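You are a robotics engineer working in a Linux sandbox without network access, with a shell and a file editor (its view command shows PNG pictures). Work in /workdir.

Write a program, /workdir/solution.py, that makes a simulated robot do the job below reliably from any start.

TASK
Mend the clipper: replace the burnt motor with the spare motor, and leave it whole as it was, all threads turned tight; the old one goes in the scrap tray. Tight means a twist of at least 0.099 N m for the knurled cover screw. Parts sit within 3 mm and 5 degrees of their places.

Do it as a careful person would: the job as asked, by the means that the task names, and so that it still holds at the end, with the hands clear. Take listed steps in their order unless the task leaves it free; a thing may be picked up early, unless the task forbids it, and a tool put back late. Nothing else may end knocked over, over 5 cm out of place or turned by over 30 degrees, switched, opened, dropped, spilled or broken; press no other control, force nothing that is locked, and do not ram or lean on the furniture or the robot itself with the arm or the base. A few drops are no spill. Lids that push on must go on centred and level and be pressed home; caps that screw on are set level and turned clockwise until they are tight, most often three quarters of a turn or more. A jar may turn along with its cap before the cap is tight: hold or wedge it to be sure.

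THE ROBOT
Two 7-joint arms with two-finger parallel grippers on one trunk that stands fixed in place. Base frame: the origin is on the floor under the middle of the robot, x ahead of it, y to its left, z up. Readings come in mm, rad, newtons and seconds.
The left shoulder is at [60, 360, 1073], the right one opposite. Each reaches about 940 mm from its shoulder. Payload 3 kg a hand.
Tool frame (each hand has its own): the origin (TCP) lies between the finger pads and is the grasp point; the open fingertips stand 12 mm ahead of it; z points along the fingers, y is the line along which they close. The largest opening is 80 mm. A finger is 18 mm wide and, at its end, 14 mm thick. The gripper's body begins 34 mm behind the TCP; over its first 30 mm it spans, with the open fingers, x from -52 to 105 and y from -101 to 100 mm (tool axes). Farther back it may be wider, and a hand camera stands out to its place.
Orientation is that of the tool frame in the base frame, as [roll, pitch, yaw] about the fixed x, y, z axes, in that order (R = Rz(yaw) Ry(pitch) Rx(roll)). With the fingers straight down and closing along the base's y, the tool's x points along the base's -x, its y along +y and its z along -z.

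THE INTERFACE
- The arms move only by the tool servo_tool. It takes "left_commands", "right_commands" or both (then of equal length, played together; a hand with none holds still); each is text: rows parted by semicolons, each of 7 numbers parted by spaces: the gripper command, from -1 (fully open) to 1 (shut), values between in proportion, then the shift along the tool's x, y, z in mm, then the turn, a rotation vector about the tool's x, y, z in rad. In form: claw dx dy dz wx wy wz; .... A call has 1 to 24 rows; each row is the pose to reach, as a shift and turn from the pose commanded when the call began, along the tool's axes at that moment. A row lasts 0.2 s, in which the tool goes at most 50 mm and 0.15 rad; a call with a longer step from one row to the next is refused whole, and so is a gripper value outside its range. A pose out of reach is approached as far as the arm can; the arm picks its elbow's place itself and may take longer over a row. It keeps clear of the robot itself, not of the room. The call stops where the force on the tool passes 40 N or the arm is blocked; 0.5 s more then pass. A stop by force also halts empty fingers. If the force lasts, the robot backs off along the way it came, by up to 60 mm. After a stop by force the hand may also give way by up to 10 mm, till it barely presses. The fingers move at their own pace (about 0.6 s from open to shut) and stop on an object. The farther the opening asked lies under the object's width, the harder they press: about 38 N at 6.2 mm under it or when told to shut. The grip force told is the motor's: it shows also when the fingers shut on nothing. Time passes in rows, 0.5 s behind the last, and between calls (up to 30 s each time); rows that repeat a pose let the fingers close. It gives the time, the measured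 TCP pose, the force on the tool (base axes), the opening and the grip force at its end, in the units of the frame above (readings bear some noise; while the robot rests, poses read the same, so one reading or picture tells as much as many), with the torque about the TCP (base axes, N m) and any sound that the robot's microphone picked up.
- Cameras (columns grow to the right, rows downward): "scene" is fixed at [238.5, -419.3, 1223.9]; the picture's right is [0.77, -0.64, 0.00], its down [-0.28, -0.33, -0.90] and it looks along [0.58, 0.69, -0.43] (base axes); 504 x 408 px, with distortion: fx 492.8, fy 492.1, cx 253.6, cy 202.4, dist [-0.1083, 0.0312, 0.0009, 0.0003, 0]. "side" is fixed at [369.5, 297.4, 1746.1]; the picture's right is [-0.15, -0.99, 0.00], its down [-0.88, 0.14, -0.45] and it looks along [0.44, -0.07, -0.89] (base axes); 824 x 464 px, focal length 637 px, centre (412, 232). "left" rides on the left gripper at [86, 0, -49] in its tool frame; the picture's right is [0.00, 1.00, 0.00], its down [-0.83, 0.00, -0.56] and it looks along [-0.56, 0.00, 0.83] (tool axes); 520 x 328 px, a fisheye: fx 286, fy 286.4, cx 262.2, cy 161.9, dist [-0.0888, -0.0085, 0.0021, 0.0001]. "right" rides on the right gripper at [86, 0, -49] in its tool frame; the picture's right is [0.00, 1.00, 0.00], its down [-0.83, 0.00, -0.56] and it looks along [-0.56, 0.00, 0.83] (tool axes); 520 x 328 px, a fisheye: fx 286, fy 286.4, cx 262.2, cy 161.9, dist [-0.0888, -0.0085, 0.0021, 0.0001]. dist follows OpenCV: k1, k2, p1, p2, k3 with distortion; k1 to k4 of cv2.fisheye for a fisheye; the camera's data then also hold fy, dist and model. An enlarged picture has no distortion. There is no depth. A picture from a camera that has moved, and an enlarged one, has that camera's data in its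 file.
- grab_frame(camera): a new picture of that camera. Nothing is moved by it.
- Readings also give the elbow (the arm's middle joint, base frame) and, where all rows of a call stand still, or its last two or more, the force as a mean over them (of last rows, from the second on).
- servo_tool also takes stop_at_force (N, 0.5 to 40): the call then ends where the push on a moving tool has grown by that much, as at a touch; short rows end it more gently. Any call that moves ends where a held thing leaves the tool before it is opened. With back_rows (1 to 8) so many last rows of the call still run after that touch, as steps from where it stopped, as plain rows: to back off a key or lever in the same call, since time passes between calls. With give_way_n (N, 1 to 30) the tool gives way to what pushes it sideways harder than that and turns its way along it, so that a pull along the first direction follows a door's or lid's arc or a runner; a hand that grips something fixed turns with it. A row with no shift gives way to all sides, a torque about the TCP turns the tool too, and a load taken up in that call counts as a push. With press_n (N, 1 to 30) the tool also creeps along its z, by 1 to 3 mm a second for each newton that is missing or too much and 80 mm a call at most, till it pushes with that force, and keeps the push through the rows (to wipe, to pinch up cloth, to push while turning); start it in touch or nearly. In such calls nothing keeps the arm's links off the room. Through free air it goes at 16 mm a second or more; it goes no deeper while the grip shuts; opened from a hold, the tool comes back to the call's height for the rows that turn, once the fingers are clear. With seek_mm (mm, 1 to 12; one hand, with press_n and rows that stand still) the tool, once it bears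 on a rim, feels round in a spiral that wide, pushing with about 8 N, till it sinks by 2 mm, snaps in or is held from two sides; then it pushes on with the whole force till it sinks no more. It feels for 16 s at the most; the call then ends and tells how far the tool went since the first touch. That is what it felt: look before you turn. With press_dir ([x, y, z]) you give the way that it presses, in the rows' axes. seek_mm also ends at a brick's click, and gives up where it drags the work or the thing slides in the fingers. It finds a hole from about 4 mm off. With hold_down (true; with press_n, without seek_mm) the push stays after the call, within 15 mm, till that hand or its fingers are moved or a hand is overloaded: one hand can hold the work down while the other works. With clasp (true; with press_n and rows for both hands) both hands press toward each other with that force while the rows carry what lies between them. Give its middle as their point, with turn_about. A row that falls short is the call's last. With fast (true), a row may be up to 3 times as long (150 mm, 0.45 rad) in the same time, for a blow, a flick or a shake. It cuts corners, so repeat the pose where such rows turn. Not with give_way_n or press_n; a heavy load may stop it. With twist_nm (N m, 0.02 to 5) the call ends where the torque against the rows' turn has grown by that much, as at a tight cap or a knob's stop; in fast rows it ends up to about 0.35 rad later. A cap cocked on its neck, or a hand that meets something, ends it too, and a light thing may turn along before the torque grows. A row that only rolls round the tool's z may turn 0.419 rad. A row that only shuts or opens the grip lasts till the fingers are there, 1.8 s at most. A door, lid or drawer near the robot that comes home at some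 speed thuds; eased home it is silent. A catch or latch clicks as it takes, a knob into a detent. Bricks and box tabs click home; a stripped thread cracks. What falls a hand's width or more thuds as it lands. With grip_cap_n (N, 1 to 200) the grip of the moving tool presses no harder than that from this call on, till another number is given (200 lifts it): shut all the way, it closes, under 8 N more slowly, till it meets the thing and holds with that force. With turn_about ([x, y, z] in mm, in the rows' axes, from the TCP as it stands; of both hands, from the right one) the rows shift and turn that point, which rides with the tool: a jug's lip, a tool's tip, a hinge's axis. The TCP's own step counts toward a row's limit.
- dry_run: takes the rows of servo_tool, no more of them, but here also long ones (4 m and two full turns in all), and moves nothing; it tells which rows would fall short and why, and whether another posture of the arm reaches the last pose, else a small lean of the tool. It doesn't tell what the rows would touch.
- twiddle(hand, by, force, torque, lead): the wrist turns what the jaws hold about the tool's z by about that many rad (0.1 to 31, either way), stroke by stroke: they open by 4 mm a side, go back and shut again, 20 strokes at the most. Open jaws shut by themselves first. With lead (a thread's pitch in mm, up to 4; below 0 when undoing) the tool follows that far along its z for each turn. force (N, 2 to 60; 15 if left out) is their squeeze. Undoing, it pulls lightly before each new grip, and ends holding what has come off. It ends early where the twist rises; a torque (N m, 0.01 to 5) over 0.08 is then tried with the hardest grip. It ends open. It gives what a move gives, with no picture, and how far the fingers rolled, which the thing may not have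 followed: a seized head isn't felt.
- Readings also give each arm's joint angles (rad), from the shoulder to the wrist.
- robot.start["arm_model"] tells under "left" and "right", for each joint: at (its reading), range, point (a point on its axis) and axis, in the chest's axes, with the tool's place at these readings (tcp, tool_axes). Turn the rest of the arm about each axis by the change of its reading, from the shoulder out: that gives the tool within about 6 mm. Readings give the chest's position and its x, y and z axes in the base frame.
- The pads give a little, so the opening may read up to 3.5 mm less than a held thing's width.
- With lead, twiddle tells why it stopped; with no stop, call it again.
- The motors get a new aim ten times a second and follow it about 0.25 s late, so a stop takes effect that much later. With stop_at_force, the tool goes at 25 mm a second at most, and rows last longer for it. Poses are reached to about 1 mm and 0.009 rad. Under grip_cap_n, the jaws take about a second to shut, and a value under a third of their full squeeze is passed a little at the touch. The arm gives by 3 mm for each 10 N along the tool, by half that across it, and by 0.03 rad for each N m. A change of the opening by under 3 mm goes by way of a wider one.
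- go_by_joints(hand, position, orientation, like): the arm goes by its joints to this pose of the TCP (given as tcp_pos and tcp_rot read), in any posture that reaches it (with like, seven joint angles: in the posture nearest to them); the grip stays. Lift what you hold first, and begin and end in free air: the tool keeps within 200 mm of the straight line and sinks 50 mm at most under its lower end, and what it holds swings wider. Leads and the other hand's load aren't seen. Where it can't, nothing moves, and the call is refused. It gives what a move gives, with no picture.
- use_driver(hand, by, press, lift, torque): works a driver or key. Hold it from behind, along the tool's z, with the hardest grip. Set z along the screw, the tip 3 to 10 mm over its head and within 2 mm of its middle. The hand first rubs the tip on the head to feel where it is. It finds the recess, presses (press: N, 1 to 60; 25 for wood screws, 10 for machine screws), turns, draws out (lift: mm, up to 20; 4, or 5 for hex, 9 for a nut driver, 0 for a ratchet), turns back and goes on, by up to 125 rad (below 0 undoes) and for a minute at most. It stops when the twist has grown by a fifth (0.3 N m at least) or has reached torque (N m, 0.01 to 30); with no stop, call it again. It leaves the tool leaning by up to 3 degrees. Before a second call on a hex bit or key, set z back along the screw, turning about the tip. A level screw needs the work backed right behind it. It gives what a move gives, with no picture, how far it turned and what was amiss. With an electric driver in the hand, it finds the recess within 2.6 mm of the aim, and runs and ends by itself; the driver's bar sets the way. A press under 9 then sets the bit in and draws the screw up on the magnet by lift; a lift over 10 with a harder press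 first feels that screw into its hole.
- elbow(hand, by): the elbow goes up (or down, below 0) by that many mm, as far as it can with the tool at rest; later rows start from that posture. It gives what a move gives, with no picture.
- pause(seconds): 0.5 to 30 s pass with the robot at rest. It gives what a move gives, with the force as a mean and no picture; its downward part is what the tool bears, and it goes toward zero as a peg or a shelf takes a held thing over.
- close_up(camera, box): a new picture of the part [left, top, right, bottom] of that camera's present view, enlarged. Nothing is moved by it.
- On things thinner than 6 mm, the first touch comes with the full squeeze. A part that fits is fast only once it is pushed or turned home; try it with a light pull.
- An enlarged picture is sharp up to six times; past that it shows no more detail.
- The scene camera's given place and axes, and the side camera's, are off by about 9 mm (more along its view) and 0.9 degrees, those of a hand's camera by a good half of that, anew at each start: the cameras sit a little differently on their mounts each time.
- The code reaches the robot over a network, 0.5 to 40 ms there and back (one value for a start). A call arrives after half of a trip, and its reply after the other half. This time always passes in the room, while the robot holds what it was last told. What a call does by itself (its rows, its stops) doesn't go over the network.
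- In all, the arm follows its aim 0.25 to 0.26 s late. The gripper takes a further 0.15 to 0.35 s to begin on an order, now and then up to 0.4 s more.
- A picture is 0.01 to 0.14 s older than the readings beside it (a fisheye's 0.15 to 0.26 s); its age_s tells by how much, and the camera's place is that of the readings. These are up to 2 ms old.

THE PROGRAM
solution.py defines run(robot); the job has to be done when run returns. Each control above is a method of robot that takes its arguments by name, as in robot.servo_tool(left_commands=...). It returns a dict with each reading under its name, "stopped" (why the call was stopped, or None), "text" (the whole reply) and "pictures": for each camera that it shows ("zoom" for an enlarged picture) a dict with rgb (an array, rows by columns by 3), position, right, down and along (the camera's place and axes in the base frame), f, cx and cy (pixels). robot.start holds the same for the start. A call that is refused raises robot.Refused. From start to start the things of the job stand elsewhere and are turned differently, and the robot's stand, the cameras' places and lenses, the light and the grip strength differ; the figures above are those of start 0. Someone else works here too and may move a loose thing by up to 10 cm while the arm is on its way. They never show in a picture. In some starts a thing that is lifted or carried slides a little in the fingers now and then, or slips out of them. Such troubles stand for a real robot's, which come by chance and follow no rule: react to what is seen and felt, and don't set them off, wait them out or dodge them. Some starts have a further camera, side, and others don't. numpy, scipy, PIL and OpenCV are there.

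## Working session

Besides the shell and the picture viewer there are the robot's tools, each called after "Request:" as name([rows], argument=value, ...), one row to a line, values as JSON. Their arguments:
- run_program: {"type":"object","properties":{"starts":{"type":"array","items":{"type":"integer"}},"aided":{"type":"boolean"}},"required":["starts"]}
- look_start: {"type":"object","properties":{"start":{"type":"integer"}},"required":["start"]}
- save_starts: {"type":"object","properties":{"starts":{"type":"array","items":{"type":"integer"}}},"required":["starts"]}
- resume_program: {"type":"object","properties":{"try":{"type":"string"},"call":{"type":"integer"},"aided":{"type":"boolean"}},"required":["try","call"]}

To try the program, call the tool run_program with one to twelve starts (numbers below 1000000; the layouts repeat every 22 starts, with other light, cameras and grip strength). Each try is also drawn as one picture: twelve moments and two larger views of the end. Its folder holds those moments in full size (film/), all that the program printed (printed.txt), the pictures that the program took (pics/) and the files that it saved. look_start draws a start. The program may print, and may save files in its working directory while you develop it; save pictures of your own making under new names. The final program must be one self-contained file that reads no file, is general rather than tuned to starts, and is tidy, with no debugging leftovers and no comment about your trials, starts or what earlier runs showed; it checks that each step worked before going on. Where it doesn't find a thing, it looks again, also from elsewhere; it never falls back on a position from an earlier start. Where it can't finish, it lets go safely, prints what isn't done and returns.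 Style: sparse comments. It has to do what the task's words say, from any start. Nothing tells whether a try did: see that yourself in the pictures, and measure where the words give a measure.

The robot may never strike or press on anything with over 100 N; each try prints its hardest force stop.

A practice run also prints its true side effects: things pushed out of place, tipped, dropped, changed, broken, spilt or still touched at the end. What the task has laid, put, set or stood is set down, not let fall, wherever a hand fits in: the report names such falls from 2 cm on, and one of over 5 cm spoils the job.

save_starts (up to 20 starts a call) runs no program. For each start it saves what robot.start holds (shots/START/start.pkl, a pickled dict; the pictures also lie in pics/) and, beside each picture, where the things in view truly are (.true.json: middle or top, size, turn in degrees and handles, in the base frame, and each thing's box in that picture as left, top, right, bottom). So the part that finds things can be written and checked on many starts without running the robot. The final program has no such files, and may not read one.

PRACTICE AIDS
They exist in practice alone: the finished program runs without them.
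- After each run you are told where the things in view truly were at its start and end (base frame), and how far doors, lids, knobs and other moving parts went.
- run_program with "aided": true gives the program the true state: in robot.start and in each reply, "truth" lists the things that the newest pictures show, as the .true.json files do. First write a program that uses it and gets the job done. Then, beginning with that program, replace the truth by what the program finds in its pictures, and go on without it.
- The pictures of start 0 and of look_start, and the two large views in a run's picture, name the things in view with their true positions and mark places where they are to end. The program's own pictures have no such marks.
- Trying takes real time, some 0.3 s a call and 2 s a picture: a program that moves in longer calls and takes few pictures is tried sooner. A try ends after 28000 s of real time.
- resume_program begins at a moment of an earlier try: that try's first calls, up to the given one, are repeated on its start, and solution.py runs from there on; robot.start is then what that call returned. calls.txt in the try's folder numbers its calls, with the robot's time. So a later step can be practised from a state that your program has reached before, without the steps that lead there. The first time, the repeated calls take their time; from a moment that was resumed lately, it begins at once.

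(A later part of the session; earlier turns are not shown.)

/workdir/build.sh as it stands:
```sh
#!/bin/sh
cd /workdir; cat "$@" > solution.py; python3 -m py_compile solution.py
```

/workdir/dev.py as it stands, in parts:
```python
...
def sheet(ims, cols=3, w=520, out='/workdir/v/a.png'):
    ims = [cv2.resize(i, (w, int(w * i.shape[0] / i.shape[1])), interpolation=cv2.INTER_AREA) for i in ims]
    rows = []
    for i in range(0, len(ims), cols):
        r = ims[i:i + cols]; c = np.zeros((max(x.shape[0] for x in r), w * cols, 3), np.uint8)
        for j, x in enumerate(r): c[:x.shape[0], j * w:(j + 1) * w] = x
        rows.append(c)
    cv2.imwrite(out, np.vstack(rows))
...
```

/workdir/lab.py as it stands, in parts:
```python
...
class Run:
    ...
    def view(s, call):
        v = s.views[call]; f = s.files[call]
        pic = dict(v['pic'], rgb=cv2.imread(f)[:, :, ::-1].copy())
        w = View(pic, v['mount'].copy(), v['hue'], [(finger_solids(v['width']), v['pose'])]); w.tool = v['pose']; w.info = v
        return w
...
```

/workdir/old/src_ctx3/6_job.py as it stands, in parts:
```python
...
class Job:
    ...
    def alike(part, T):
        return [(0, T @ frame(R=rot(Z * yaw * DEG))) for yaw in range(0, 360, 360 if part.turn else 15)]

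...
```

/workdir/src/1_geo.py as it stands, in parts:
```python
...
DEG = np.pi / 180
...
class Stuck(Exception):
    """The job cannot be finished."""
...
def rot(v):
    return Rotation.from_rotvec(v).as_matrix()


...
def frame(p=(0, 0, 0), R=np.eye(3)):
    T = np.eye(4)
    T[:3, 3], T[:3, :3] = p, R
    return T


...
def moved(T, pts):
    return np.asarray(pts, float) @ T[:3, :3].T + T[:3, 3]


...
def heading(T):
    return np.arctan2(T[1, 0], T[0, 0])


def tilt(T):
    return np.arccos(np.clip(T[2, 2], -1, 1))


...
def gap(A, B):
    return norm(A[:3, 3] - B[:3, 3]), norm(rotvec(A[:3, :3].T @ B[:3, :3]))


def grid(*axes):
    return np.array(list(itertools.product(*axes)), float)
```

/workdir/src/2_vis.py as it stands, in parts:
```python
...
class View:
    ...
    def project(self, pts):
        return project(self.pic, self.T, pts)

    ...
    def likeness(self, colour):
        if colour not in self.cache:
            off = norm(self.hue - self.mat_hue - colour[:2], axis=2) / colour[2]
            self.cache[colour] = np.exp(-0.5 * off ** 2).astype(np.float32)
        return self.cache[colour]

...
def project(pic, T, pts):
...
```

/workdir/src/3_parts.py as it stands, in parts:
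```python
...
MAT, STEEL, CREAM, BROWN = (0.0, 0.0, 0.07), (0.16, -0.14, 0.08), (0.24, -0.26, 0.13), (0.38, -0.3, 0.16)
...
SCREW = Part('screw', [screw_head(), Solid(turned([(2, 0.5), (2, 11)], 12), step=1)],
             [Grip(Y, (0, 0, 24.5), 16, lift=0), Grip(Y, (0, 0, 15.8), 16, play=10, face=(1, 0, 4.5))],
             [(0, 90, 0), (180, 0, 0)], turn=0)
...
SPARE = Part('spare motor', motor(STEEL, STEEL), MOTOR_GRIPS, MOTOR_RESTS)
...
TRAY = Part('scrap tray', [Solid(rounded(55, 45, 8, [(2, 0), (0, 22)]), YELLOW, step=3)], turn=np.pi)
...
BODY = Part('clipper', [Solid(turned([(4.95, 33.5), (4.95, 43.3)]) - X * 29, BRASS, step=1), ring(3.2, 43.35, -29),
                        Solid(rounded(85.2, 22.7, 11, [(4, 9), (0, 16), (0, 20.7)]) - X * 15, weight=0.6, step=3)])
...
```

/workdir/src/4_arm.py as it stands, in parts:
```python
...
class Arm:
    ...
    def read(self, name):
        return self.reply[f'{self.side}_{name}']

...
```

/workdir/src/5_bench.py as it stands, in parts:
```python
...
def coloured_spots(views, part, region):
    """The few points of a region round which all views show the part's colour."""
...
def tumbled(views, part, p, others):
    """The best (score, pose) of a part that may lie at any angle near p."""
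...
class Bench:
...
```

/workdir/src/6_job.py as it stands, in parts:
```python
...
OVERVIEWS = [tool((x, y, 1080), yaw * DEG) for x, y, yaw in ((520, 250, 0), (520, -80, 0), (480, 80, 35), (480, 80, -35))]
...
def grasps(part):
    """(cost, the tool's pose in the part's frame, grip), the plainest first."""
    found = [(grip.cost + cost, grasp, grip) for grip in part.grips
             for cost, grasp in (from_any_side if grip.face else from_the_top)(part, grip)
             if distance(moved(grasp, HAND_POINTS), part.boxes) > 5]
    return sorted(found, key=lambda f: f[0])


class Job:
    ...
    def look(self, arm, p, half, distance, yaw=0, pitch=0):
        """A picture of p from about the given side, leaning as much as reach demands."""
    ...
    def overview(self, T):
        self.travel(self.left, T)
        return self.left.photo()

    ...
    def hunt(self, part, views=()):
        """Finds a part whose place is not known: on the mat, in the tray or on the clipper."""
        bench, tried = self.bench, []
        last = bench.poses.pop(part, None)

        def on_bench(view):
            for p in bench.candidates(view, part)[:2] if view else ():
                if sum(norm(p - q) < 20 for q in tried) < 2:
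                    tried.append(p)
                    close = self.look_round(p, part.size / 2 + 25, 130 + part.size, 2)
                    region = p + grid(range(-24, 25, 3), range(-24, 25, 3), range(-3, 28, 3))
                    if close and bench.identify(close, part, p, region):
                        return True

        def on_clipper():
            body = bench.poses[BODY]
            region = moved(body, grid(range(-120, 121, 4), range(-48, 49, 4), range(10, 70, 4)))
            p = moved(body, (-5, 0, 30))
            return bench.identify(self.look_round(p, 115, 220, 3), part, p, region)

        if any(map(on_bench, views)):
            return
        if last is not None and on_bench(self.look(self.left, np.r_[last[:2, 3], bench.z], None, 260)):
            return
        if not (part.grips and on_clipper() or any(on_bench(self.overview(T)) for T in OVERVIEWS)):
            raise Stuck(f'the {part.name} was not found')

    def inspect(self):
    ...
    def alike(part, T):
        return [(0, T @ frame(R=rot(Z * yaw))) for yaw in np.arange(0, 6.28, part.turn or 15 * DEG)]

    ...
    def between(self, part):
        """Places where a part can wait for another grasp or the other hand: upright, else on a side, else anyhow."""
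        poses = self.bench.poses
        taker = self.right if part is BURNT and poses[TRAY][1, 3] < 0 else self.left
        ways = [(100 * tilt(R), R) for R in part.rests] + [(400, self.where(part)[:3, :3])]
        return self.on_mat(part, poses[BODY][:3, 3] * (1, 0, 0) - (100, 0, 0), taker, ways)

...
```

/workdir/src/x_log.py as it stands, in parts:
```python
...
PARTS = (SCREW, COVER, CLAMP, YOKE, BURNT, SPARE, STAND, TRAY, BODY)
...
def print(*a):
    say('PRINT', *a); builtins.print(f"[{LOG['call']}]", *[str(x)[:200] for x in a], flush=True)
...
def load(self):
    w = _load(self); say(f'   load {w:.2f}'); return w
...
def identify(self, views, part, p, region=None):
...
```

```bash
            except Misfit as setback:
                print(f'{part.name}: {setback}')
                detour = -1000
            except Setback as setback:
                print(f'{part.name}: {setback}')
            if detour < 0 and not self.holder:
                detour = 2 * AWKWARD
                if place == self.seat and part is not SCREW:
                    self.inspect()
        raise Stuck(f'the {part.name} could not be put in its place')

    # Taking and leaving

    def check_hold(self, arm):
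        if arm.part and arm.width < arm.grip.width - 7:
            part, arm.part = arm.part, None
            self.bench.poses[part] = arm.pose @ inv(arm.grasp)
            arm.jaws(60)
            self.hunt(part)
            raise Setback('it slipped from the fingers')

    def check_grasp(self, arm):
        """Sees how the part lies in the fingers. Tells whether it has slid there."""
        part = arm.part
        view = arm.photo(moved(self.where(part), part.middle), part.size / 2 + 18)
        view.hidden_by.pop()
        self.check_hold(arm)
        T, across, about = self.where(part), arm.pose[:3, 1], arm.grasp[:3, 3] + 6 * arm.grasp[:3, 2]
        poses = [nudged(T, [0, 0, -4, *(across * turn)], about) for turn in range(-18, 19, 3)]
        score, seen = match([view], part.solids, poses, 9, 1, (), (Z,), (across,), about=about)
        slid = score > 0.4 and (norm(moved(seen, about) - moved(T, about)) > 1 or gap(seen, T)[1] > 2.5 * DEG)
        if slid:
            arm.grasp = inv(seen) @ arm.pose
        return slid

    def back_off(self, arm, T, why):
        """Gives up a grasp at the tool pose T."""
        self.spoilt.append(T)
        arm.go(arm.aim @ frame(-Z * HOVER))
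        raise Setback(why)

    def take_hold(self, arm, part, grip):
        """Shuts the fingers on the part; its pose in the hand follows from the readings."""
        arm.jaws(0)
        if not grip.width - 4.5 < arm.width < grip.width + 2:
            arm.jaws(grip.width + grip.play)
            self.back_off(arm, arm.pose, 'the fingers did not close on it as they should')
        arm.part, arm.grasp, arm.grip = part, inv(self.bench.poses.pop(part)) @ arm.pose, grip

    def pick(self, arm, part, grasp, grip):
        bench, fitted = self.bench, self.bench.fitted(part)
        was = bench.poses[part]
        arm.opening = max(grip.width + grip.play, 36)
        self.travel(arm, was @ grasp @ frame(-Z * HOVER))
        if not bench.recheck(arm.photo(moved(was, part.middle), part.size / 2 + 25), part, 5 if fitted else 24):
            self.spoilt.append(was @ grasp)
            self.hunt(part)
            raise Setback('it was not where it had been')
        if gap(was, bench.poses[part])[0] > 8 or (part.turn and gap(was, bench.poses[part])[1] > 0.15):
            raise Setback('it has moved')
        T = bench.poses[part] @ grasp if part.turn else shifted(was @ grasp, (bench.poses[part] - was)[:3, 3])
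        arm.opening, above = grip.width + grip.play, T @ frame(-Z * 24)
        arm.go(above)
        arm.settle(above, min(grip.play / 12, 1))
        if gap(arm.pose, above)[0] > 3:
            self.back_off(arm, T, 'the hand does not get to it')
        if not arm.lower(T, 4, 4):
            arm.settle(T, 0.8)
        elif gap(arm.pose, T)[0] > 3:
            self.back_off(arm, T, 'the fingers met something on their way down')
        self.take_hold(arm, part, grip)
        centred = (inv(grasp) @ arm.grasp)[:3, 3] * (1, 0, 1) if part.turn else (inv(T) @ arm.pose)[2, 3] * Z
        arm.grasp = grasp @ frame(centred)
        if fitted:
            self.draw_out(arm)
        arm.rise(20, 7)
        self.check_hold(arm)

    def draw_out(self, arm):
        """Lifts a part off its seat. If it snaps in, a slight twist braces the clipper in its jig."""
        start = arm.aim
        for way in (0, 1, -1, 1, -1)[arm.part is CLAMP:]:
            for _ in range(6 * abs(way)):
                arm.go(frame(arm.aim[:3, 3], rot(Z * way * 0.015) @ arm.aim[:3, :3]))
                if abs(arm.read('moment')[2]) > 0.5:
                    break
            arm.rise(8, 0.7 if way else 2)
            arm.go(shifted(start, Z * 9))
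            if arm.load() < LIFTED_CLIPPER:
                return
            arm.go(start, 2)
        self.let_go(arm)
        raise Setback('it does not come off the clipper')

    def let_go(self, arm):
        self.bench.poses[arm.part], arm.part = self.where(arm.part), None
        arm.jaws(arm.grip.width + arm.grip.play)
        arm.go(arm.aim @ frame(-Z * HOVER), 15)

    def height(self, arm, goal):
        """How far the held part is above its goal."""
        return (moved(self.where(arm.part), arm.part.middle) - moved(goal, arm.part.middle))[2]

    def insert(self, arm, goal):
        part = arm.part
        for offset in TRIALS[:3 if part is SCREW else None]:
            T = goal @ frame((*offset, 0)) @ arm.grasp
            above = shifted(T, Z * (14 if part is COVER else 11))
            arm.go(above, 5)
            arm.settle(above, 0.5)
            arm.lower(shifted(T, -Z * 6))
            self.check_hold(arm)
            if part is SCREW and self.height(arm, goal) > 1.8:
                arm.seek()
            elif part is not SCREW and self.height(arm, goal) < 3:
                arm.lower(shifted(arm.aim, -Z * 5), 6, 1)
            self.check_hold(arm)
            if self.height(arm, goal) < 1.8 or self.check_grasp(arm) and self.height(arm, goal) < 1.8:
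                return
            arm.rise(above[2, 3] - arm.aim[2, 3], 4)
        arm.rise(20)
        raise Misfit('it does not go down into its place')

    def put(self, arm, goal, place):
        bench, part, snug = self.bench, arm.part, place in (self.seat, self.stand)
        self.travel(arm, shifted(goal, Z * 30) @ arm.grasp)
        if gap(arm.pose, shifted(goal, Z * 30) @ arm.grasp)[0] > 8:
            self.spoilt.append(goal @ arm.grasp)
            raise Setback('the hand does not get to its place')
        if self.check_grasp(arm):
            raise Setback('it slid in the fingers')
        if place == self.tray:
            was = bench.poses[TRAY]
            if not bench.recheck(arm.photo(was[:3, 3], 85), TRAY):
                self.hunt(TRAY)
                raise Setback('the tray was not where it had been')
            if gap(was, bench.poses[TRAY])[0] > 4 or gap(was, bench.poses[TRAY])[1] > 0.1:
                raise Setback('the tray has moved')
        if snug:
            self.insert(arm, goal)
        else:
            arm.lower(shifted(goal, Z * 10) @ arm.grasp, 4, 4) or arm.lower(shifted(goal, -Z * 8) @ arm.grasp)
            self.check_hold(arm)
            if self.height(arm, goal) > 11:
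                self.spoilt += [goal @ arm.grasp] * 3
                arm.rise(20)
                raise Setback('something is in its way')
        self.let_go(arm)
        bench.poses[part] = goal = shifted(goal, -Z * MOTOR_GAP * (snug and part is SPARE))
        view = arm.photo(moved(goal, part.middle), part.size / 2 + 25)
        if tilt(goal) > 0.01 or not bench.recheck(view, part, 6 if snug else 16):
            self.hunt(part)
            raise Setback('it has to be taken again')
        off, turn = gap(goal, bench.poses[part])
        if place == self.seat and (off > 2.8 or part.turn and turn > 4 * DEG):
            raise Setback('it does not sit in its place')

    # The screw

    def over_screw(self):
        """Sets the open fingers round the screw's head. Returns the grip point and the free range of yaw."""
        bench, arm = self.bench, self.left
        p = moved(bench.poses[SCREW], SCREW.grips[0].point)
        yaws = np.arange(-150, 111, 5) * DEG
        room = np.array([bench.clearance(moved(tool(p, yaw), HAND_POINTS), [SCREW]) if arm.reaches(tool(p, yaw)) else -99
                         for yaw in yaws])
        _, i, n = max((min(room[i:i + n + 1].min(), 15) + n / 2 - abs(yaws[i + n // 2]), i, n)
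                      for n in range(12, 29, 2) for i in range(len(yaws) - n))
        if room[i:i + n + 1].min() < 0:
            raise Stuck('the hand has no room to turn the screw')
        arm.opening = 32
        self.travel(arm, tool(p + Z * HOVER, yaws[i + n // 2]))
        if not bench.recheck(arm.photo(p - Z * 10, 30), SCREW, 6):
            raise Setback('the screw is not seen in the cover')
        p = moved(bench.poses[SCREW], SCREW.grips[0].point)
        T = tool(p, yaws[i + n // 2])
        arm.go(shifted(T, Z * 15))
        arm.settle(shifted(T, Z * 15), 0.8)
        if arm.lower(T, 4, 4) and gap(arm.pose, T)[0] > 3:
            self.back_off(arm, T, 'the fingers met something on their way down to the screw')
        return p, yaws[i], yaws[i + n]

    def leave_screw(self):
        self.left.jaws(32)
        self.left.rise(HOVER)

    def stroke(self, p, start, end, opening, **options):
        """Rolls the open hand to start, grips and turns toward end along the thread. Returns the angle turned."""
        arm = self.left

        def roll(opening, a, b, rise, **options):
            first, n = arm.aim, int(abs(b - a) / 0.38) + 1
            rows = [shifted(first, Z * rise * k / n) @ frame(R=rot(-Z * (b - a) * k / n)) for k in range(n + 1)]
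            return arm.play([(opening, T) for T in rows], **options)

        roll(26, arm.split(arm.aim)[1], start, 0)
        if gap(arm.pose, tool(p, start))[0] > 0.9:
            arm.settle(tool(p, start), 0.7)
        why = roll(opening, start, end, (end - start) / (2 * np.pi) * PITCH, **options)
        if not 11 < arm.width < 18:
            self.leave_screw()
            raise Setback("the screw's head is not between the fingers")
        return arm.split(arm.pose)[1] - start, why

    def unscrew(self):
        arm = self.left
        p, low, high = self.over_screw()
        turns, enough = 0.0, THREAD / PITCH + 0.4
        while turns < 12:
            angle, _ = self.stroke(p + Z * min(turns * PITCH, THREAD), low, high, 0)
            turns += max(angle, 0.3) / (2 * np.pi)
            if turns > enough:
                start = arm.aim
                arm.rise(4, 2)
                if arm.load() < LIFTED_CLIPPER:
                    self.bench.poses[SCREW] = frame(arm.pose[:3, 3] - SCREW.grips[0].point)
                    self.take_hold(arm, SCREW, SCREW.grips[0])
                    arm.rise(20, 7)
                    return
                arm.go(start, 2)
                enough = turns + 0.7
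        self.leave_screw()
        raise Stuck('the screw does not come out')

    def tighten(self):
        arm = self.left
        p, low, high = self.over_screw()
        turns, proofs = 0.0, 0
        while turns < 10 and proofs < 2:
            here = p - Z * min(turns * PITCH, THREAD)
            if not proofs:
                angle, why = self.stroke(here, high, low, 11, twist_nm=0.06)
                turns += max(-angle, 0.3) / (2 * np.pi)
            if proofs or why and turns > 4:
                arm.jaws(26)
                arm.go(tool(here, high))
                arm.settle(tool(here, high), 0.6)
                arm.reply = self.robot.twiddle(hand=arm.side, by=1.0, force=30, torque=TIGHT, lead=PITCH)
                arm.aim, arm.opening = arm.pose, 26
                proofs = proofs + 1 if 'torque' in (arm.reply['stopped'] or '') else 0
        self.leave_screw()
        if proofs < 2:
            raise Stuck('the screw does not come tight')

    # The steps

    def take_off_cover(self):
        self.bring(COVER, self.mat)
        for part in (BURNT, YOKE, CLAMP):
            self.bench.poses[part] = self.bench.poses[BODY] @ frame(SEATS[part])

    def steps(self):
        def carry(part, place):
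            return functools.partial(self.bring, part, place)

        steps = [('find the parts', self.survey),
                 ('undo the screw', self.unscrew),
                 ('put the screw in its stand', carry(SCREW, self.stand)),
                 ('take off the cover', self.take_off_cover),
                 ('look into the clipper', self.inspect),
                 ('take out the clamp', carry(CLAMP, self.mat)),
                 ('take out the yoke', carry(YOKE, self.mat)),
                 ('put the burnt motor in the scrap tray', carry(BURNT, self.tray))]
        for part in (SPARE, YOKE, CLAMP, COVER):
            steps += [(f'find the seat of the {part.name}', self.inspect), (f'fit the {part.name}', carry(part, self.seat))]
        return steps + [('set the screw in', carry(SCREW, self.seat)), ('tighten the screw', self.tighten)]

    def clear_hands(self):
        """Sets down what is still held and parks both hands."""
        if self.holder:
            self.holder.lower(shifted(self.holder.pose, -Z * 300), 3, 4)
            self.let_go(self.holder)
        for arm in self.arms:
            self.park(arm)


def run(robot):
    job = Job(robot)
    steps, setbacks = job.steps(), 0
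    while steps:
        try:
            steps[0][1]()
            steps, setbacks = steps[1:], 0
        except (Setback, Stuck, robot.Refused) as trouble:
            print(f'{steps[0][0]}: {trouble}')
            setbacks += 1
            if isinstance(trouble, Stuck) or setbacks > 2:
                break
    try:
        job.clear_hands()
    except (Setback, Stuck, robot.Refused) as trouble:
        print(f'park the hands: {trouble}')
    print('Not done: ' + '; '.join(name for name, _ in steps) if steps else 'The clipper is mended.')
E
python3 - <<'E'
def sub(f, a, b):
    s = open(f).read(); assert a in s, (f, a[:60]); open(f, 'w').write(s.replace(a, b, 1))
sub('/workdir/src/1_geo.py', '''class Stuck(''', '''class Misfit(Setback):
    """A part does not go into its place as it is held."""


class Stuck(''')
f='/workdir/src/x_log.py'
sub(f, '''def match(view, solids, poses, span, step, others=(), **kw):
    t0 = time.process_time()
    score, T = _match(view, solids, poses, span, step, others, **kw)''', '''def match(views, solids, poses, span, step, others=(), *a, **kw):
    t0 = time.process_time(); view = views[-1]
    score, T = _match(views, solids, poses, span, step, others, *a, **kw)''')
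sub(f, "dict(call=view.call, part=part.name, poses=poses,", "dict(call=view.call, calls=[v.call for v in views], a=a, part=part.name, poses=poses[:20],")
sub(f, "d {d} {true_text(part)}", "{true_text(part)}")
sub(f, "        if name == 'take_hold'", "        if name == 'check_grasp' and r: say('   slid; grasp now', a[0].grasp[:3, 3], 'w', a[0].width)\n        if name == 'take_hold'")
sub(f, "'take_hold', 'survey')", "'take_hold', 'survey', 'check_grasp')")
sub(f, "_refit = Bench.refit_clipper", '''_identify = Bench.identify
def identify(self, views, part, p, region=None):
    with open('finds.pkl', 'ab') as f:
        pickle.dump(dict(calls=[v.call for v in views], part=part.name, p=p, region=region.astype(np.float32), z=self.z, poses={q.name: T for q, T in self.poses.items()}, truth=LOG['truth'].get(TRUE_NAME[part])), f)
    return _identify(self, views, part, p, region)
Bench.identify = identify
_refit = Bench.refit_clipper''')
f='/workdir/mock.py'
sub(f, "lambda self, p=None, half=None: 'view'", "lambda self, p=None, half=None: type('V', (), dict(hidden_by=[]))()")
sub(f, "Bench.refit_clipper = lambda *a: True", "Bench.refit_clipper = lambda *a: True; Job.hunt = lambda *a: None")
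E
cd /workdir; time python3 mock.py 8 17 0 2>&1 | cut -c1-170
```

```text
=== layout 8
arc -50 50
screw        1 left z24 lean 0: [800. 280. 772.] yaw -24 reach 51 hand 16 
cover        13 left z17 lean 0: [790.  80. 780.] yaw -90 reach 15 hand 11 -> [695. 285. 759.] yaw -90 reach 152 hand 24 3.3s
clamp        30 left z33 lean 0: [790. 105. 787.] yaw 0 reach 24 hand 35 -> [785. 355. 775.] yaw 0 reach 71 hand 40 1.5s
yoke         14 left z22 lean 0: [790.  72. 776.] yaw -90 reach 11 hand 17 -> [695. 190. 764.] yaw -90 reach 136 hand 29 
burnt motor  38 left z23 lean 7: [789. 105. 777.] yaw -90 reach 46 hand 5 -> [705. -58. 769.] yaw -85 reach 44 hand 30 5.5s
spare motor no plan 3.4s
spare motor  47 right z21 lean 30: [854. -62. 763.] yaw 50 reach 15 hand 11 -> [684.  63. 763.] yaw 60 reach 107 hand 11 1.5s
spare motor  36 left z21 lean 7: [683.  63. 763.] yaw -120 reach 125 hand 34 -> [789. 105. 777.] yaw -90 reach 45 hand 5 1.9s
yoke         6 left z22 lean 0: [695. 190. 764.] yaw -90 reach 136 hand 29 -> [790.  72. 776.] yaw -90 reach 11 hand 17 
clamp        24 left z33 lean 0: [785. 355. 775.] yaw 0 reach 71 hand 40 -> [790. 105. 787.] yaw 0 reach 24 hand 35 
cover        13 left z17 lean 0: [695. 285. 759.] yaw -90 reach 152 hand 24 -> [790.  80. 780.] yaw -90 reach 15 hand 11 
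screw        1 left z24 lean 0: [800. 280. 772.] yaw -14 reach 51 hand 16 -> [790. 134. 809.] yaw -60 reach 35 hand 11 
arc -55 55
The clipper is mended.
calls 247 time 433
=== layout 17
arc -70 70
screw        10 left z24 lean 0: [850. 379. 772.] yaw -22 reach 6 hand 16 
cover        14 left z17 lean 0: [840. 220. 780.] yaw -90 reach 4 hand 28 -> [740. 415. 759.] yaw -90 reach 110 hand 24 
clamp        25 left z24 lean 0: [840. 205. 778.] yaw -90 reach 1 hand 26 -> [815. 445. 766.] yaw -90 reach 35 hand 13 
yoke         31 left z22 lean 10: [840. 172. 776.] yaw -90 reach 1 hand 30 -> [740. 280. 764.] yaw -90 reach 111 hand 21 
burnt motor  56 left z23 lean 20: [840. 205. 777.] yaw -90 reach 10 hand 16 -> [832.  -4. 769.] yaw -27 reach 1 hand 16 3.8s
burnt motor  27 left z23 lean 7: [838. 205. 777.] yaw -90 reach 25 hand 22 -> [738. -56. 765.] yaw -90 reach 18 hand 39 
burnt motor  44 right z15 lean 20: [740. -56. 757.] yaw 90 reach 16 hand 18 -> [831. -11. 761.] yaw 198 reach 5 hand 22 5.8s
spare motor  23 left z21 lean 7: [739.  33. 763.] yaw -187 reach 47 hand 31 -> [838. 205. 777.] yaw -90 reach 25 hand 22 
yoke         22 left z22 lean 10: [740. 280. 764.] yaw -90 reach 111 hand 21 -> [840. 172. 776.] yaw -90 reach 1 hand 30 
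clamp        17 left z24 lean 0: [815. 445. 766.] yaw -90 reach 35 hand 13 -> [840. 205. 778.] yaw -90 reach 1 hand 26 
cover        14 left z17 lean 0: [740. 415. 759.] yaw -90 reach 110 hand 24 -> [840. 220. 780.] yaw -90 reach 4 hand 28 
screw        6 left z24 lean 10: [850. 379. 772.] yaw -32 reach 32 hand 15 -> [840. 234. 809.] yaw -45 reach 36 hand 39 
arc -70 70
The clipper is mended.
calls 227 time 418
=== layout 0
arc -70 70
screw        0 left z24 lean 0: [800. 380. 772.] yaw -34 reach 55 hand 13 
cover        4 left z17 lean 0: [790. 220. 780.] yaw -90 reach 53 hand 28 -> [695. 430. 759.] yaw -90 reach 153 hand 24 
clamp        11 left z24 lean 0: [790. 205. 778.] yaw -90 reach 50 hand 26 -> [695. 295. 766.] yaw -90 reach 155 hand 30 
yoke         9 left z22 lean 0: [790. 172. 776.] yaw -90 reach 42 hand 35 -> [770. 445. 764.] yaw -90 reach 79 hand 12 
burnt motor no plan 6.8s
burnt motor  12 left z21 lean 0: [790. 205. 775.] yaw -90 reach 50 hand 23 -> [695.   4. 763.] yaw -90 reach 66 hand 33 
burnt motor  57 left z17 lean 40: [695.   4. 759.] yaw 90 reach 104 hand 19 -> [868.  13. 763.] yaw -218 reach 2 hand 12 14.6s
spare motor no plan 1.0s
spare motor  18 right z15 lean 0: [758. -97. 757.] yaw 56 reach 47 hand 47 -> [691.   3. 757.] yaw -60 reach 65 hand 30 
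spare motor  10 left z19 lean 0: [691.   3. 761.] yaw -60 reach 69 hand 31 -> [790. 205. 775.] yaw -90 reach 50 hand 23 
yoke         3 left z22 lean 0: [770. 445. 764.] yaw -90 reach 79 hand 12 -> [790. 172. 776.] yaw -90 reach 42 hand 35 
clamp        3 left z24 lean 0: [695. 295. 766.] yaw -90 reach 155 hand 30 -> [790. 205. 778.] yaw -90 reach 50 hand 26 
cover        3 left z17 lean 0: [695. 430. 759.] yaw -90 reach 153 hand 24 -> [790. 220. 780.] yaw -90 reach 53 hand 28 
screw        1 left z24 lean 0: [800. 380. 772.] yaw -14 reach 55 hand 16 -> [790. 234. 809.] yaw -60 reach 59 hand 25 
arc -70 70
The clipper is mended.
calls 239 time 445
real	1m24.606s
user	1m16.168s
sys	0m0.851s
```

```bash
cd /workdir && python3 - <<'E'
def sub(f, a, b):
    s = open(f).read(); assert a in s, (f, a[:60]); open(f, 'w').write(s.replace(a, b, 1))
f='src/6_job.py'
sub(f, '''        return [(0, T @ frame(R=rot(Z * yaw))) for yaw in np.arange(0, 6.28, part.turn or 15 * DEG)]''',
'''        return [(0, T @ frame(R=rot(Z * yaw * DEG))) for yaw in range(0, 360, 360 if part.turn else 15)]''')
sub(f, "for R in part.rests] + [(400", "for R in part.rests[part is SCREW:]] + [(400")
sub(f, "raise Misfit('it does", "raise (Setback if part is SCREW else Misfit)('it does")
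sub(f, '''        if any(map(on_bench, views)):
            return
        if last is not None and on_bench(self.look(self.left, np.r_[last[:2, 3], bench.z], None, 260)):
            return
        if not (part.grips and on_clipper() or any(on_bench(self.overview(T)) for T in OVERVIEWS)):
            raise Stuck(f'the {part.name} was not found')
''', '''        if not (any(map(on_bench, views))
                or last is not None and on_bench(self.look(self.left, np.r_[last[:2, 3], bench.z], None, 260))
                or part.grips and on_clipper()
                or any(on_bench(self.overview(T)) for T in OVERVIEWS)):
            raise Stuck(f'the {part.name} was not found')
        if last is not None and part.turn == np.pi:
            T = bench.poses[part]
            bench.poses[part] = min(T, T @ frame(R=rot(Z * np.pi)), key=lambda T: gap(T, last)[1])
''')
sub(f, "if place == self.seat and part is not SCREW:", "if place == self.seat:")
E
./build.sh src/[0-9]_*.py src/x_log.py; cat > /tmp/a.py <<'E'
from lab import *
# smoke test of identify + tumbled on old pictures
R=Run(27,14)
z,P,card,mat=pickle.load(open(R.dir+'/bench.pkl','rb'))
b=Bench(); b.z,b.card,b.mat=z,card,mat; b.poses={BODY:P['clipper'],TRAY:P['scrap tray']}
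V=[R.view(441),R.view(437)]
p=np.array([592,-3,752.]); region = p + grid(range(-24, 25, 3), range(-24, 25, 3), range(-3, 28, 3))
t=time.time(); print(b.identify(V,SPARE,p,region), moved(b.poses[SPARE],SPARE.middle), time.time()-t)
S=coloured_spots(V,SPARE,region); print(S)
t=time.time(); s,T=tumbled(V,SPARE,S[0],[]); print(s,moved(T,SPARE.middle),tilt(T)/DEG,heading(T)/DEG,time.time()-t)
for p in PARTS.values():
    t=time.time(); print(p.name,len(grasps(p)),round(time.time()-t,1))
E
./py /tmp/a.py
```

```text
True [590.39  -5.6  751.99] 10.442996740341187
[array([589.,  12., 752.]), array([589.,   0., 761.]), array([595.,  21., 761.]), array([598.,   0., 749.])]
0.460617418371984 [593.35  10.92 753.5 ] 81.28147335545792 85.02730969159039 45.88593792915344
screw 1148 0.3
cover 3522 4.9
clamp 3564 1.7
yoke 2560 0.7
burnt motor 8356 3.0
spare motor 8356 4.1
screw stand 0 0.0
scrap tray 0 0.0
clipper 0 0.0
```

```bash
cd /workdir && printf '\n\ndef coloured_spots(*a): return []\n' > src/x_quick.py && ./build.sh src/[0-9]_*.py src/x_log.py src/x_quick.py
```

```text
(no output)
```

Request:
run_program(starts=[1,3,4,6,7,8,9,10,16,17,19,0], aided=true)

```text
start 1: the program ran to its end; ended at 716 s after 304 calls; force stops 0; side effects: none; picture: runs/029_start1/film.png
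truly, at the start (base frame, mm): spare motor middle [702.0, -48.0, 752.0], turned -44.0 degrees; clipper cover middle [790.0, 170.0, 778.0], turned -90.0 degrees; knurled cover screw middle [790.0, 184.0, 790.0], turned -90.0 degrees; scrap tray top [750.0, -175.0, 746.0], turned -90.0 degrees; scrap tray middle [750.0, -175.0, 753.0], turned -90.0 degrees; leaflet middle [919.0, 495.0, 875.0], turned -84.0 degrees; hair clipper body middle [790.0, 155.0, 768.0], turned -90.0 degrees
truly, at the end (base frame, mm): spare motor middle [702.0, -48.0, 752.0], turned -44.0 degrees; drive yoke middle [772.0, 400.0, 754.0], turned -31.0 degrees; clipper cover middle [695.0, 370.0, 757.0], turned -90.0 degrees; motor clamp middle [696.0, 234.0, 758.0], turned -90.0 degrees; knurled cover screw middle [800.0, 330.0, 758.0], turned 40.0 degrees; burnt motor middle [791.0, 145.0, 764.0], turned -90.0 degrees; scrap tray top [750.0, -175.0, 746.0], turned -90.0 degrees
truly, parts that move: door lever turns from 0 (shut) to 40 (open) degrees: -0 at the start, -0 to -0 on the way, -0 at the end
[128] screw: it slid in the fingers
[303] put the burnt motor in the scrap tray: the burnt motor was not found
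[304] Not done: put the burnt motor in the scrap tray; find the seat of the spare motor; fit the spare motor; find the seat of the yoke; fit the yoke; find the seat of the clamp; fit the clamp; find the sea

start 3: the program ran to its end; ended at 370 s after 117 calls; force stops 0; side effects: none; picture: runs/029_start3/film.png
truly, at the start (base frame, mm): spare motor middle [770.0, -101.0, 752.0], turned 162.0 degrees; clipper cover middle [740.0, 70.0, 778.0], turned -90.0 degrees; knurled cover screw middle [740.0, 84.0, 790.0], turned -90.0 degrees; scrap tray top [787.0, -212.0, 746.0], turned -173.0 degrees; scrap tray middle [787.0, -212.0, 753.0], turned -173.0 degrees; hair clipper body middle [740.0, 55.0, 768.0], turned -90.0 degrees
truly, at the end (base frame, mm): spare motor middle [770.0, -101.0, 752.0], turned 162.0 degrees; clipper cover middle [740.0, 70.0, 778.0], turned -90.0 degrees; knurled cover screw middle [740.0, 84.0, 790.0], turned -90.0 degrees; scrap tray top [787.0, -212.0, 746.0], turned -173.0 degrees
[115] find the parts: the spare motor was not found
[117] Not done: find the parts; undo the screw; put the screw in its stand; take off the cover; look into the clipper; take out the clamp; take out the yoke; put the burnt motor in the scrap tray; find the

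start 4: the program ran to its end; ended at 770 s after 417 calls; force stops 0; side effects: none; picture: runs/029_start4/film.png
truly, at the start (base frame, mm): spare motor middle [782.0, 45.0, 752.0], turned 5.0 degrees; clipper cover middle [690.0, 120.0, 778.0], turned -90.0 degrees; knurled cover screw middle [690.0, 134.0, 790.0], turned -90.0 degrees; scrap tray top [644.0, -102.0, 746.0], turned -26.0 degrees; scrap tray middle [644.0, -102.0, 753.0], turned -26.0 degrees; hair clipper body middle [690.0, 105.0, 768.0], turned -90.0 degrees; leaflet middle [839.0, 402.0, 875.0], turned -89.0 degrees
truly, at the end (base frame, mm): spare motor middle [690.0, 94.0, 764.0], turned -89.0 degrees; drive yoke middle [691.0, 71.0, 766.0], turned -89.0 degrees; clipper cover middle [690.0, 119.0, 778.0], turned -89.0 degrees; motor clamp middle [690.0, 104.0, 770.0], turned -90.0 degrees; knurled cover screw middle [690.0, 133.0, 790.0], turned -45.0 degrees; burnt motor middle [643.0, -102.0, 756.0], turned -86.0 degrees; scrap tray top [644.0, -102.0, 746.0], turned -26.0 degrees; leaflet middle [839.0, 402.0, 875.0], turned -89.0 degrees
[254] spare motor: it slipped from the fingers
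[417] The clipper is mended.

start 6: the program ran to its end; ended at 912 s after 531 calls; force stops 1, the hardest at 40 N; side effects: none; picture: runs/029_start6/film.png
truly, at the start (base frame, mm): spare motor middle [836.0, -51.0, 752.0], turned -61.0 degrees; clipper cover middle [790.0, 170.0, 778.0], turned -90.0 degrees; knurled cover screw middle [790.0, 184.0, 790.0], turned -90.0 degrees; scrap tray top [750.0, -175.0, 746.0], turned -90.0 degrees; scrap tray middle [750.0, -175.0, 753.0], turned -90.0 degrees; hair clipper body middle [790.0, 155.0, 768.0], turned -90.0 degrees
truly, at the end (base frame, mm): spare motor middle [790.0, 145.0, 764.0], turned -89.0 degrees; clipper cover middle [790.0, 169.0, 778.0], turned -90.0 degrees; knurled cover screw middle [790.0, 183.0, 790.0], turned -33.0 degrees; burnt motor middle [749.0, -176.0, 756.0], turned -105.0 degrees; scrap tray top [750.0, -175.0, 746.0], turned -90.0 degrees
[131] screw: it slid in the fingers
[250] burnt motor: it slid in the fingers
[253] burnt motor: it slid in the fingers
[256] burnt motor: it slid in the fingers
[259] burnt motor: it slid in the fingers
[262] burnt motor: it slid in the fingers
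[265] burnt motor: it slid in the fingers
[295] spare motor: it slid in the fingers
[298] spare motor: it slid in the fingers
[301] spare motor: it slid in the fingers
[531] The clipper is mended.

start 7: the program ran to its end; ended at 830 s after 514 calls; force stops 0; side effects: none; picture: runs/029_start7/film.png
truly, at the start (base frame, mm): spare motor middle [671.0, 52.0, 752.0], turned 66.0 degrees; clipper cover middle [790.0, 120.0, 778.0], turned -90.0 degrees; knurled cover screw middle [790.0, 134.0, 790.0], turned -90.0 degrees; scrap tray top [750.0, -225.0, 746.0], turned -90.0 degrees; hair clipper body middle [790.0, 105.0, 768.0], turned -90.0 degrees; leaflet middle [908.0, 471.0, 875.0], turned -82.0 degrees; scrap tray middle [750.0, -225.0, 753.0], turned -90.0 degrees
truly, at the end (base frame, mm): spare motor middle [791.0, 94.0, 764.0], turned -89.0 degrees; clipper cover middle [790.0, 118.0, 778.0], turned -90.0 degrees; knurled cover screw middle [790.0, 132.0, 790.0], turned -16.0 degrees; burnt motor middle [750.0, -226.0, 756.0], turned -135.0 degrees; scrap tray top [750.0, -225.0, 746.0], turned -90.0 degrees
[514] The clipper is mended.

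start 8: the program ran to its end; ended at 878 s after 530 calls; force stops 0; side effects: none; picture: runs/029_start8/film.png
truly, at the start (base frame, mm): spare motor middle [847.0, -69.0, 752.0], turned -131.0 degrees; clipper cover middle [790.0, 120.0, 778.0], turned -90.0 degrees; knurled cover screw middle [790.0, 134.0, 790.0], turned -90.0 degrees; scrap tray top [707.0, -67.0, 746.0], turned -85.0 degrees; scrap tray middle [707.0, -67.0, 753.0], turned -85.0 degrees; hair clipper body middle [790.0, 105.0, 768.0], turned -90.0 degrees
truly, at the end (base frame, mm): spare motor middle [790.0, 94.0, 764.0], turned -89.0 degrees; clipper cover middle [790.0, 118.0, 778.0], turned -90.0 degrees; knurled cover screw middle [790.0, 132.0, 790.0], turned 12.0 degrees; burnt motor middle [708.0, -67.0, 756.0], turned -85.0 degrees; scrap tray top [707.0, -67.0, 746.0], turned -85.0 degrees
[175] cover: it slid in the fingers
[530] The clipper is mended.

start 9: the program ran to its end; ended at 758 s after 408 calls; force stops 0; side effects: none; picture: runs/029_start9/film.png
truly, at the start (base frame, mm): spare motor middle [661.0, 41.0, 752.0], turned -111.0 degrees; clipper cover middle [790.0, 120.0, 778.0], turned -90.0 degrees; knurled cover screw middle [790.0, 134.0, 790.0], turned -90.0 degrees; scrap tray top [750.0, -225.0, 746.0], turned -90.0 degrees; scrap tray middle [750.0, -225.0, 753.0], turned -90.0 degrees; hair clipper body middle [790.0, 105.0, 768.0], turned -90.0 degrees; leaflet middle [933.0, 446.0, 875.0], turned -92.0 degrees
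truly, at the end (base frame, mm): spare motor middle [790.0, 95.0, 764.0], turned -90.0 degrees; drive yoke middle [790.0, 71.0, 766.0], turned -90.0 degrees; clipper cover middle [646.0, 338.0, 757.0], turned -91.0 degrees; motor clamp middle [790.0, 104.0, 770.0], turned -90.0 degrees; knurled cover screw middle [799.0, 280.0, 758.0], turned 40.0 degrees; burnt motor middle [749.0, -224.0, 756.0], turned -134.0 degrees; scrap tray top [750.0, -225.0, 746.0], turned -90.0 degrees
[154] cover: it slid in the fingers
[248] burnt motor: it slid in the fingers
[251] burnt motor: it slid in the fingers
[407] fit the cover: the cover was not found
[408] Not done: fit the cover; set the screw in; tighten the screw

start 10: the program ran to its end; ended at 956 s after 635 calls; force stops 0; side effects: none; picture: runs/029_start10/film.png
truly, at the start (base frame, mm): spare motor middle [563.0, 87.0, 752.0], turned -107.0 degrees; clipper cover middle [690.0, 120.0, 778.0], turned -90.0 degrees; knurled cover screw middle [690.0, 134.0, 790.0], turned -90.0 degrees; scrap tray top [650.0, -225.0, 746.0], turned -90.0 degrees; scrap tray middle [650.0, -225.0, 753.0], turned -90.0 degrees; hair clipper body middle [690.0, 105.0, 768.0], turned -90.0 degrees; leaflet middle [845.0, 462.0, 875.0], turned -91.0 degrees
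truly, at the end (base frame, mm): spare motor middle [690.0, 95.0, 764.0], turned -90.0 degrees; clipper cover middle [690.0, 119.0, 778.0], turned -90.0 degrees; knurled cover screw middle [690.0, 133.0, 790.0], turned -36.0 degrees; burnt motor middle [651.0, -211.0, 756.0], turned -45.0 degrees; scrap tray top [650.0, -225.0, 746.0], turned -90.0 degrees; scrap tray middle [650.0, -225.0, 753.0], turned -90.0 degrees
[146] cover: it slid in the fingers
[330] spare motor: it does not go down into its place
[415] spare motor: it does not go down into its place
[635] The clipper is mended.

start 16: the program ran to its end; ended at 738 s after 446 calls; force stops 0; side effects: none; picture: runs/029_start16/film.png
truly, at the start (base frame, mm): spare motor middle [693.0, 62.0, 752.0], turned -6.0 degrees; clipper cover middle [590.0, 120.0, 778.0], turned -90.0 degrees; knurled cover screw middle [590.0, 134.0, 790.0], turned -90.0 degrees; scrap tray top [550.0, -225.0, 746.0], turned -90.0 degrees; scrap tray middle [550.0, -225.0, 753.0], turned -90.0 degrees; leaflet middle [739.0, 420.0, 875.0], turned -90.0 degrees; hair clipper body middle [590.0, 105.0, 768.0], turned -90.0 degrees
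truly, at the end (base frame, mm): spare motor middle [590.0, 95.0, 764.0], turned -89.0 degrees; clipper cover middle [590.0, 119.0, 778.0], turned -90.0 degrees; knurled cover screw middle [590.0, 133.0, 790.0], turned -53.0 degrees; burnt motor middle [551.0, -225.0, 756.0], turned -91.0 degrees; scrap tray top [550.0, -225.0, 746.0], turned -90.0 degrees; leaflet middle [742.0, 421.0, 875.0], turned -90.0 degrees; scrap tray middle [550.0, -225.0, 753.0], turned -90.0 degrees; insulating tape middle [770.0, -420.0, 749.0], turned -90.0 degrees
[357] screw: the fingers met something on their way down
[446] The clipper is mended.

start 17: the program ran to its end; ended at 780 s after 438 calls; force stops 0; side effects: none; picture: runs/029_start17/film.png
truly, at the start (base frame, mm): spare motor middle [730.0, 33.0, 752.0], turned 174.0 degrees; clipper cover middle [840.0, 220.0, 778.0], turned -90.0 degrees; knurled cover screw middle [840.0, 234.0, 790.0], turned -90.0 degrees; scrap tray top [854.0, -3.0, 746.0], turned -162.0 degrees; hair clipper body middle [840.0, 205.0, 768.0], turned -90.0 degrees; scrap tray middle [854.0, -3.0, 753.0], turned -162.0 degrees
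truly, at the end (base frame, mm): spare motor middle [841.0, 194.0, 764.0], turned -89.0 degrees; clipper cover middle [840.0, 218.0, 778.0], turned -90.0 degrees; knurled cover screw middle [840.0, 232.0, 790.0], turned 5.0 degrees; burnt motor middle [841.0, -8.0, 756.0], turned 18.0 degrees; scrap tray top [854.0, -3.0, 746.0], turned -162.0 degrees
[438] The clipper is mended.

start 19: the program ran to its end; ended at 905 s after 448 calls; force stops 0; side effects: none; picture: runs/029_start19/film.png
truly, at the start (base frame, mm): spare motor middle [847.0, 9.0, 752.0], turned 68.0 degrees; clipper cover middle [790.0, 170.0, 778.0], turned -90.0 degrees; knurled cover screw middle [790.0, 184.0, 790.0], turned -90.0 degrees; scrap tray top [750.0, -175.0, 746.0], turned -90.0 degrees; scrap tray middle [750.0, -175.0, 753.0], turned -90.0 degrees; hair clipper body middle [790.0, 155.0, 768.0], turned -90.0 degrees
truly, at the end (base frame, mm): spare motor middle [791.0, 144.0, 764.0], turned -89.0 degrees; drive yoke middle [791.0, 120.0, 766.0], turned -89.0 degrees; clipper cover middle [790.0, 168.0, 778.0], turned -90.0 degrees; motor clamp middle [790.0, 153.0, 770.0], turned -90.0 degrees; knurled cover screw middle [790.0, 182.0, 790.0], turned -41.0 degrees; burnt motor middle [749.0, -176.0, 756.0], turned -135.0 degrees; scrap tray top [750.0, -175.0, 746.0], turned -90.0 degrees
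[236] burnt motor: it slid in the fingers
[282] spare motor: it slipped from the fingers
[448] The clipper is mended.

start 0: the program ran to its end; ended at 881 s after 506 calls; force stops 0; side effects: none; picture: runs/029_start0/film.png
truly, at the start (base frame, mm): spare motor middle [762.0, -89.0, 752.0], turned 55.0 degrees; clipper cover middle [790.0, 220.0, 778.0], turned -90.0 degrees; knurled cover screw middle [790.0, 234.0, 790.0], turned -90.0 degrees; scrap tray top [876.0, 8.0, 746.0], turned 37.0 degrees; hair clipper body middle [790.0, 205.0, 768.0], turned -90.0 degrees
truly, at the end (base frame, mm): spare motor middle [789.0, 196.0, 764.0], turned -89.0 degrees; clipper cover middle [790.0, 220.0, 778.0], turned -90.0 degrees; knurled cover screw middle [790.0, 234.0, 790.0], turned -46.0 degrees; burnt motor middle [876.0, 6.0, 756.0], turned -37.0 degrees; scrap tray top [876.0, 8.0, 746.0], turned 38.0 degrees
[161] cover: it slid in the fingers
[506] The clipper is mended.
```

```bash
cd /workdir; ./lg 029 1 215 245 175; echo; ./lg 029 3 20 117 150 | grep -v '?' | head -24; echo; ./lg 029 9 340 408 150 | grep -v '?' | head -20
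```

```text
[216 418] see recheck burnt motor 0.90 at [789.57 144.22 764.08] yaw -89.8 tilt 0.0 true [790.0, 144.0, 764.0] -90.0 tilt 0 pic 216
[222 425] holds w 25.3 grip 44.9 at [790. 153.3 775.3]
[224 428] ! left [791.9 154.1 786.2] w 0.0 the held thing left the tool; the commanded pose is now the measured one 
[225 429] load -0.17
[227 432] hunt burnt motor
[236 452] see identify burnt motor 0.27 at [597.43 370.2 752.08] yaw -90.2 tilt 0.0 true [791.0, 145.0, 764.0] -90.0 tilt 0 pic 236
[242 478] see identify burnt motor 0.25 at [597.52 389.39 752.08] yaw -90.5 tilt 0.0 true [791.0, 145.0, 764.0] -90.0 tilt 0 pic 242

[22 46] cal 5 0.82 [740.01 54.47 741.01] -90.1 mount [-3.95 -1.59 -2.02 -0.31 -0.48 0.74] true [740.0, 55.0, 768.0] -90.0 tilt 0
[25 51] cal 6 0.83 [739.91 54.45 741.03] -90.2 mount [-3.73 -1.71 -1.96 -0.36 -0.61 0.81] true [740.0, 55.0, 768.0] -90.0 tilt 0
[25 51] hunt screw stand
[32 65] see identify screw stand 0.93 at [749.88 229.5 749.07] yaw -1.7 tilt 0.0 pic 32
[32 65] hunt spare motor
[38 82] see identify spare motor 0.07 at [963.8 8.97 754.53] yaw -89.6 tilt 90.0 true [770.0, -101.0, 752.0] 162.0 tilt 0 pic 38
[44 104] see identify spare motor 0.08 at [963.63 -31.68 751.03] yaw -89.7 tilt 0.0 true [770.0, -101.0, 752.0] 162.0 tilt 0 pic 44
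[50 133] see identify spare motor 0.26 at [954.89 221.27 754.53] yaw 2.1 tilt 90.0 true [770.0, -101.0, 752.0] 162.0 tilt 0 pic 50
[61 164] see identify spare motor 0.32 at [736.36 78.67 751.03] yaw 0.3 tilt 0.0 true [770.0, -101.0, 752.0] 162.0 tilt 0 pic 61
[70 193] see identify spare motor 0.10 at [981.01 3.57 754.53] yaw -127.8 tilt 90.0 true [770.0, -101.0, 752.0] 162.0 tilt 0 pic 70
[76 214] see identify spare motor 0.08 at [963.79 -34.91 751.03] yaw -89.7 tilt 0.0 true [770.0, -101.0, 752.0] 162.0 tilt 0 pic 76
[85 247] see identify spare motor 0.15 at [959.54 212.74 754.53] yaw -17.9 tilt 90.0 true [770.0, -101.0, 752.0] 162.0 tilt 0 pic 85
[95 281] see identify spare motor 0.07 at [669.13 591.82 754.53] yaw -92.1 tilt 90.0 true [770.0, -101.0, 752.0] 162.0 tilt 0 pic 95
[99 302] see identify spare motor 0.22 at [999.97 139. 751.03] yaw 89.8 tilt 0.0 true [770.0, -101.0, 752.0] 162.0 tilt 0 pic 99
[109 330] see identify spare motor 0.06 at [706.01 -396.65 754.53] yaw -0.2 tilt 90.0 true [770.0, -101.0, 752.0] 162.0 tilt 0 pic 109
[115 353] see identify spare motor 0.08 at [760.17 -400.8 751.03] yaw -0.7 tilt 0.0 true [770.0, -101.0, 752.0] 162.0 tilt 0 pic 115
[115 353] PRINT find the parts: the spare motor was not found
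[117 370] PRINT Not done: find the parts; undo the screw; put the screw in its stand; take off the cover; look into the clipper; take out the clamp; t
[117 370] end

[343 602] see recheck clamp 0.90 at [790.07 104.14 769.59] yaw -89.9 tilt 0.0 true [790.0, 104.0, 770.0] -90.0 tilt 0 pic 343
[349 612] see refit_clipper clipper 0.68 at [791.17 118.71 767.93] yaw -89.9 tilt 0.0 true [790.0, 105.0, 768.0] -90.0 tilt 0 pic 346
[349 612] refit True [790.07 104.03 741.74] -90.2 true [790.0, 105.0, 768.0] -90.0 tilt 0 [346, 349]
[349 612] plan cover 2: left grasp [0. 0. 17.] lean 0 yaw -90 goal [790.12 119.03 762.74] -90 spare 28 hand 28
[349 612] pick left cover
[352 616] see recheck cover 0.19 at [672.16 335.39 756.37] yaw -97.8 tilt 0.0 true [646.0, 338.0, 757.0] -91.0 tilt 0 pic 352
[352 616] hunt cover
[361 631] see identify cover 0.39 at [645.81 359.47 756.37] yaw -91.0 tilt 0.0 true [646.0, 338.0, 757.0] -91.0 tilt 0 pic 361
[367 648] see identify cover 0.40 at [644.76 315.78 756.37] yaw -91.1 tilt 0.0 true [646.0, 338.0, 757.0] -91.0 tilt 0 pic 367
[377 674] see identify cover 0.32 at [790.73 92.42 756.37] yaw 90.1 tilt 0.0 true [646.0, 338.0, 757.0] -91.0 tilt 0 pic 377
[386 696] see identify cover 0.39 at [645.41 359.29 756.37] yaw -91.0 tilt 0.0 true [646.0, 338.0, 757.0] -91.0 tilt 0 pic 386
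[392 714] see identify cover 0.39 at [645.2 315.93 756.37] yaw -90.9 tilt 0.0 true [646.0, 338.0, 757.0] -91.0 tilt 0 pic 392
[407 748] see identify cover 0.11 at [616.48 581.51 764.54] yaw -89.7 tilt 90.0 true [646.0, 338.0, 757.0] -91.0 tilt 0 pic 407
[407 748] PRINT fit the cover: the cover was not found
[408 758] PRINT Not done: fit the cover; set the screw in; tighten the screw
[408 758] end
```

```bash
cd /workdir && cat > /tmp/a.py <<'E'
from lab import *
R=Run(29,3)
cs=[c for c in R.views if not R.files[c].endswith('zoom.png')]; print(cs)
mount=R.views[32]['mount']; ims=[]
for c in cs[:2]:
    v=R.view(c); v.mount=mount; v.mat_hue=R.views[32]['hue']
    uv=v.project(np.array([770,-101,752.])); print(uv, v.hue[int(uv[1])-2:int(uv[1])+3,int(uv[0])-2:int(uv[0])+3].mean((0,1))-v.mat_hue, v.mat_hue)
    im=v.rgb[:,:,::-1].copy(); cv2.circle(im,tuple(int(x) for x in uv),16,(0,0,255),1)
    ims+=[im, cv2.cvtColor((v.likeness(STEEL)*255).astype(np.uint8),cv2.COLOR_GRAY2BGR)]
sheet(ims,2,640)
E
./py /tmp/a.py
```

```text
[4, 7, 64, 79, 89, 103]
[ 97.86 194.03] [ 0.11 -0.1 ] [-0.06  0.02]
[253.78 199.06] [ 0.12 -0.11] [-0.06  0.02]
```

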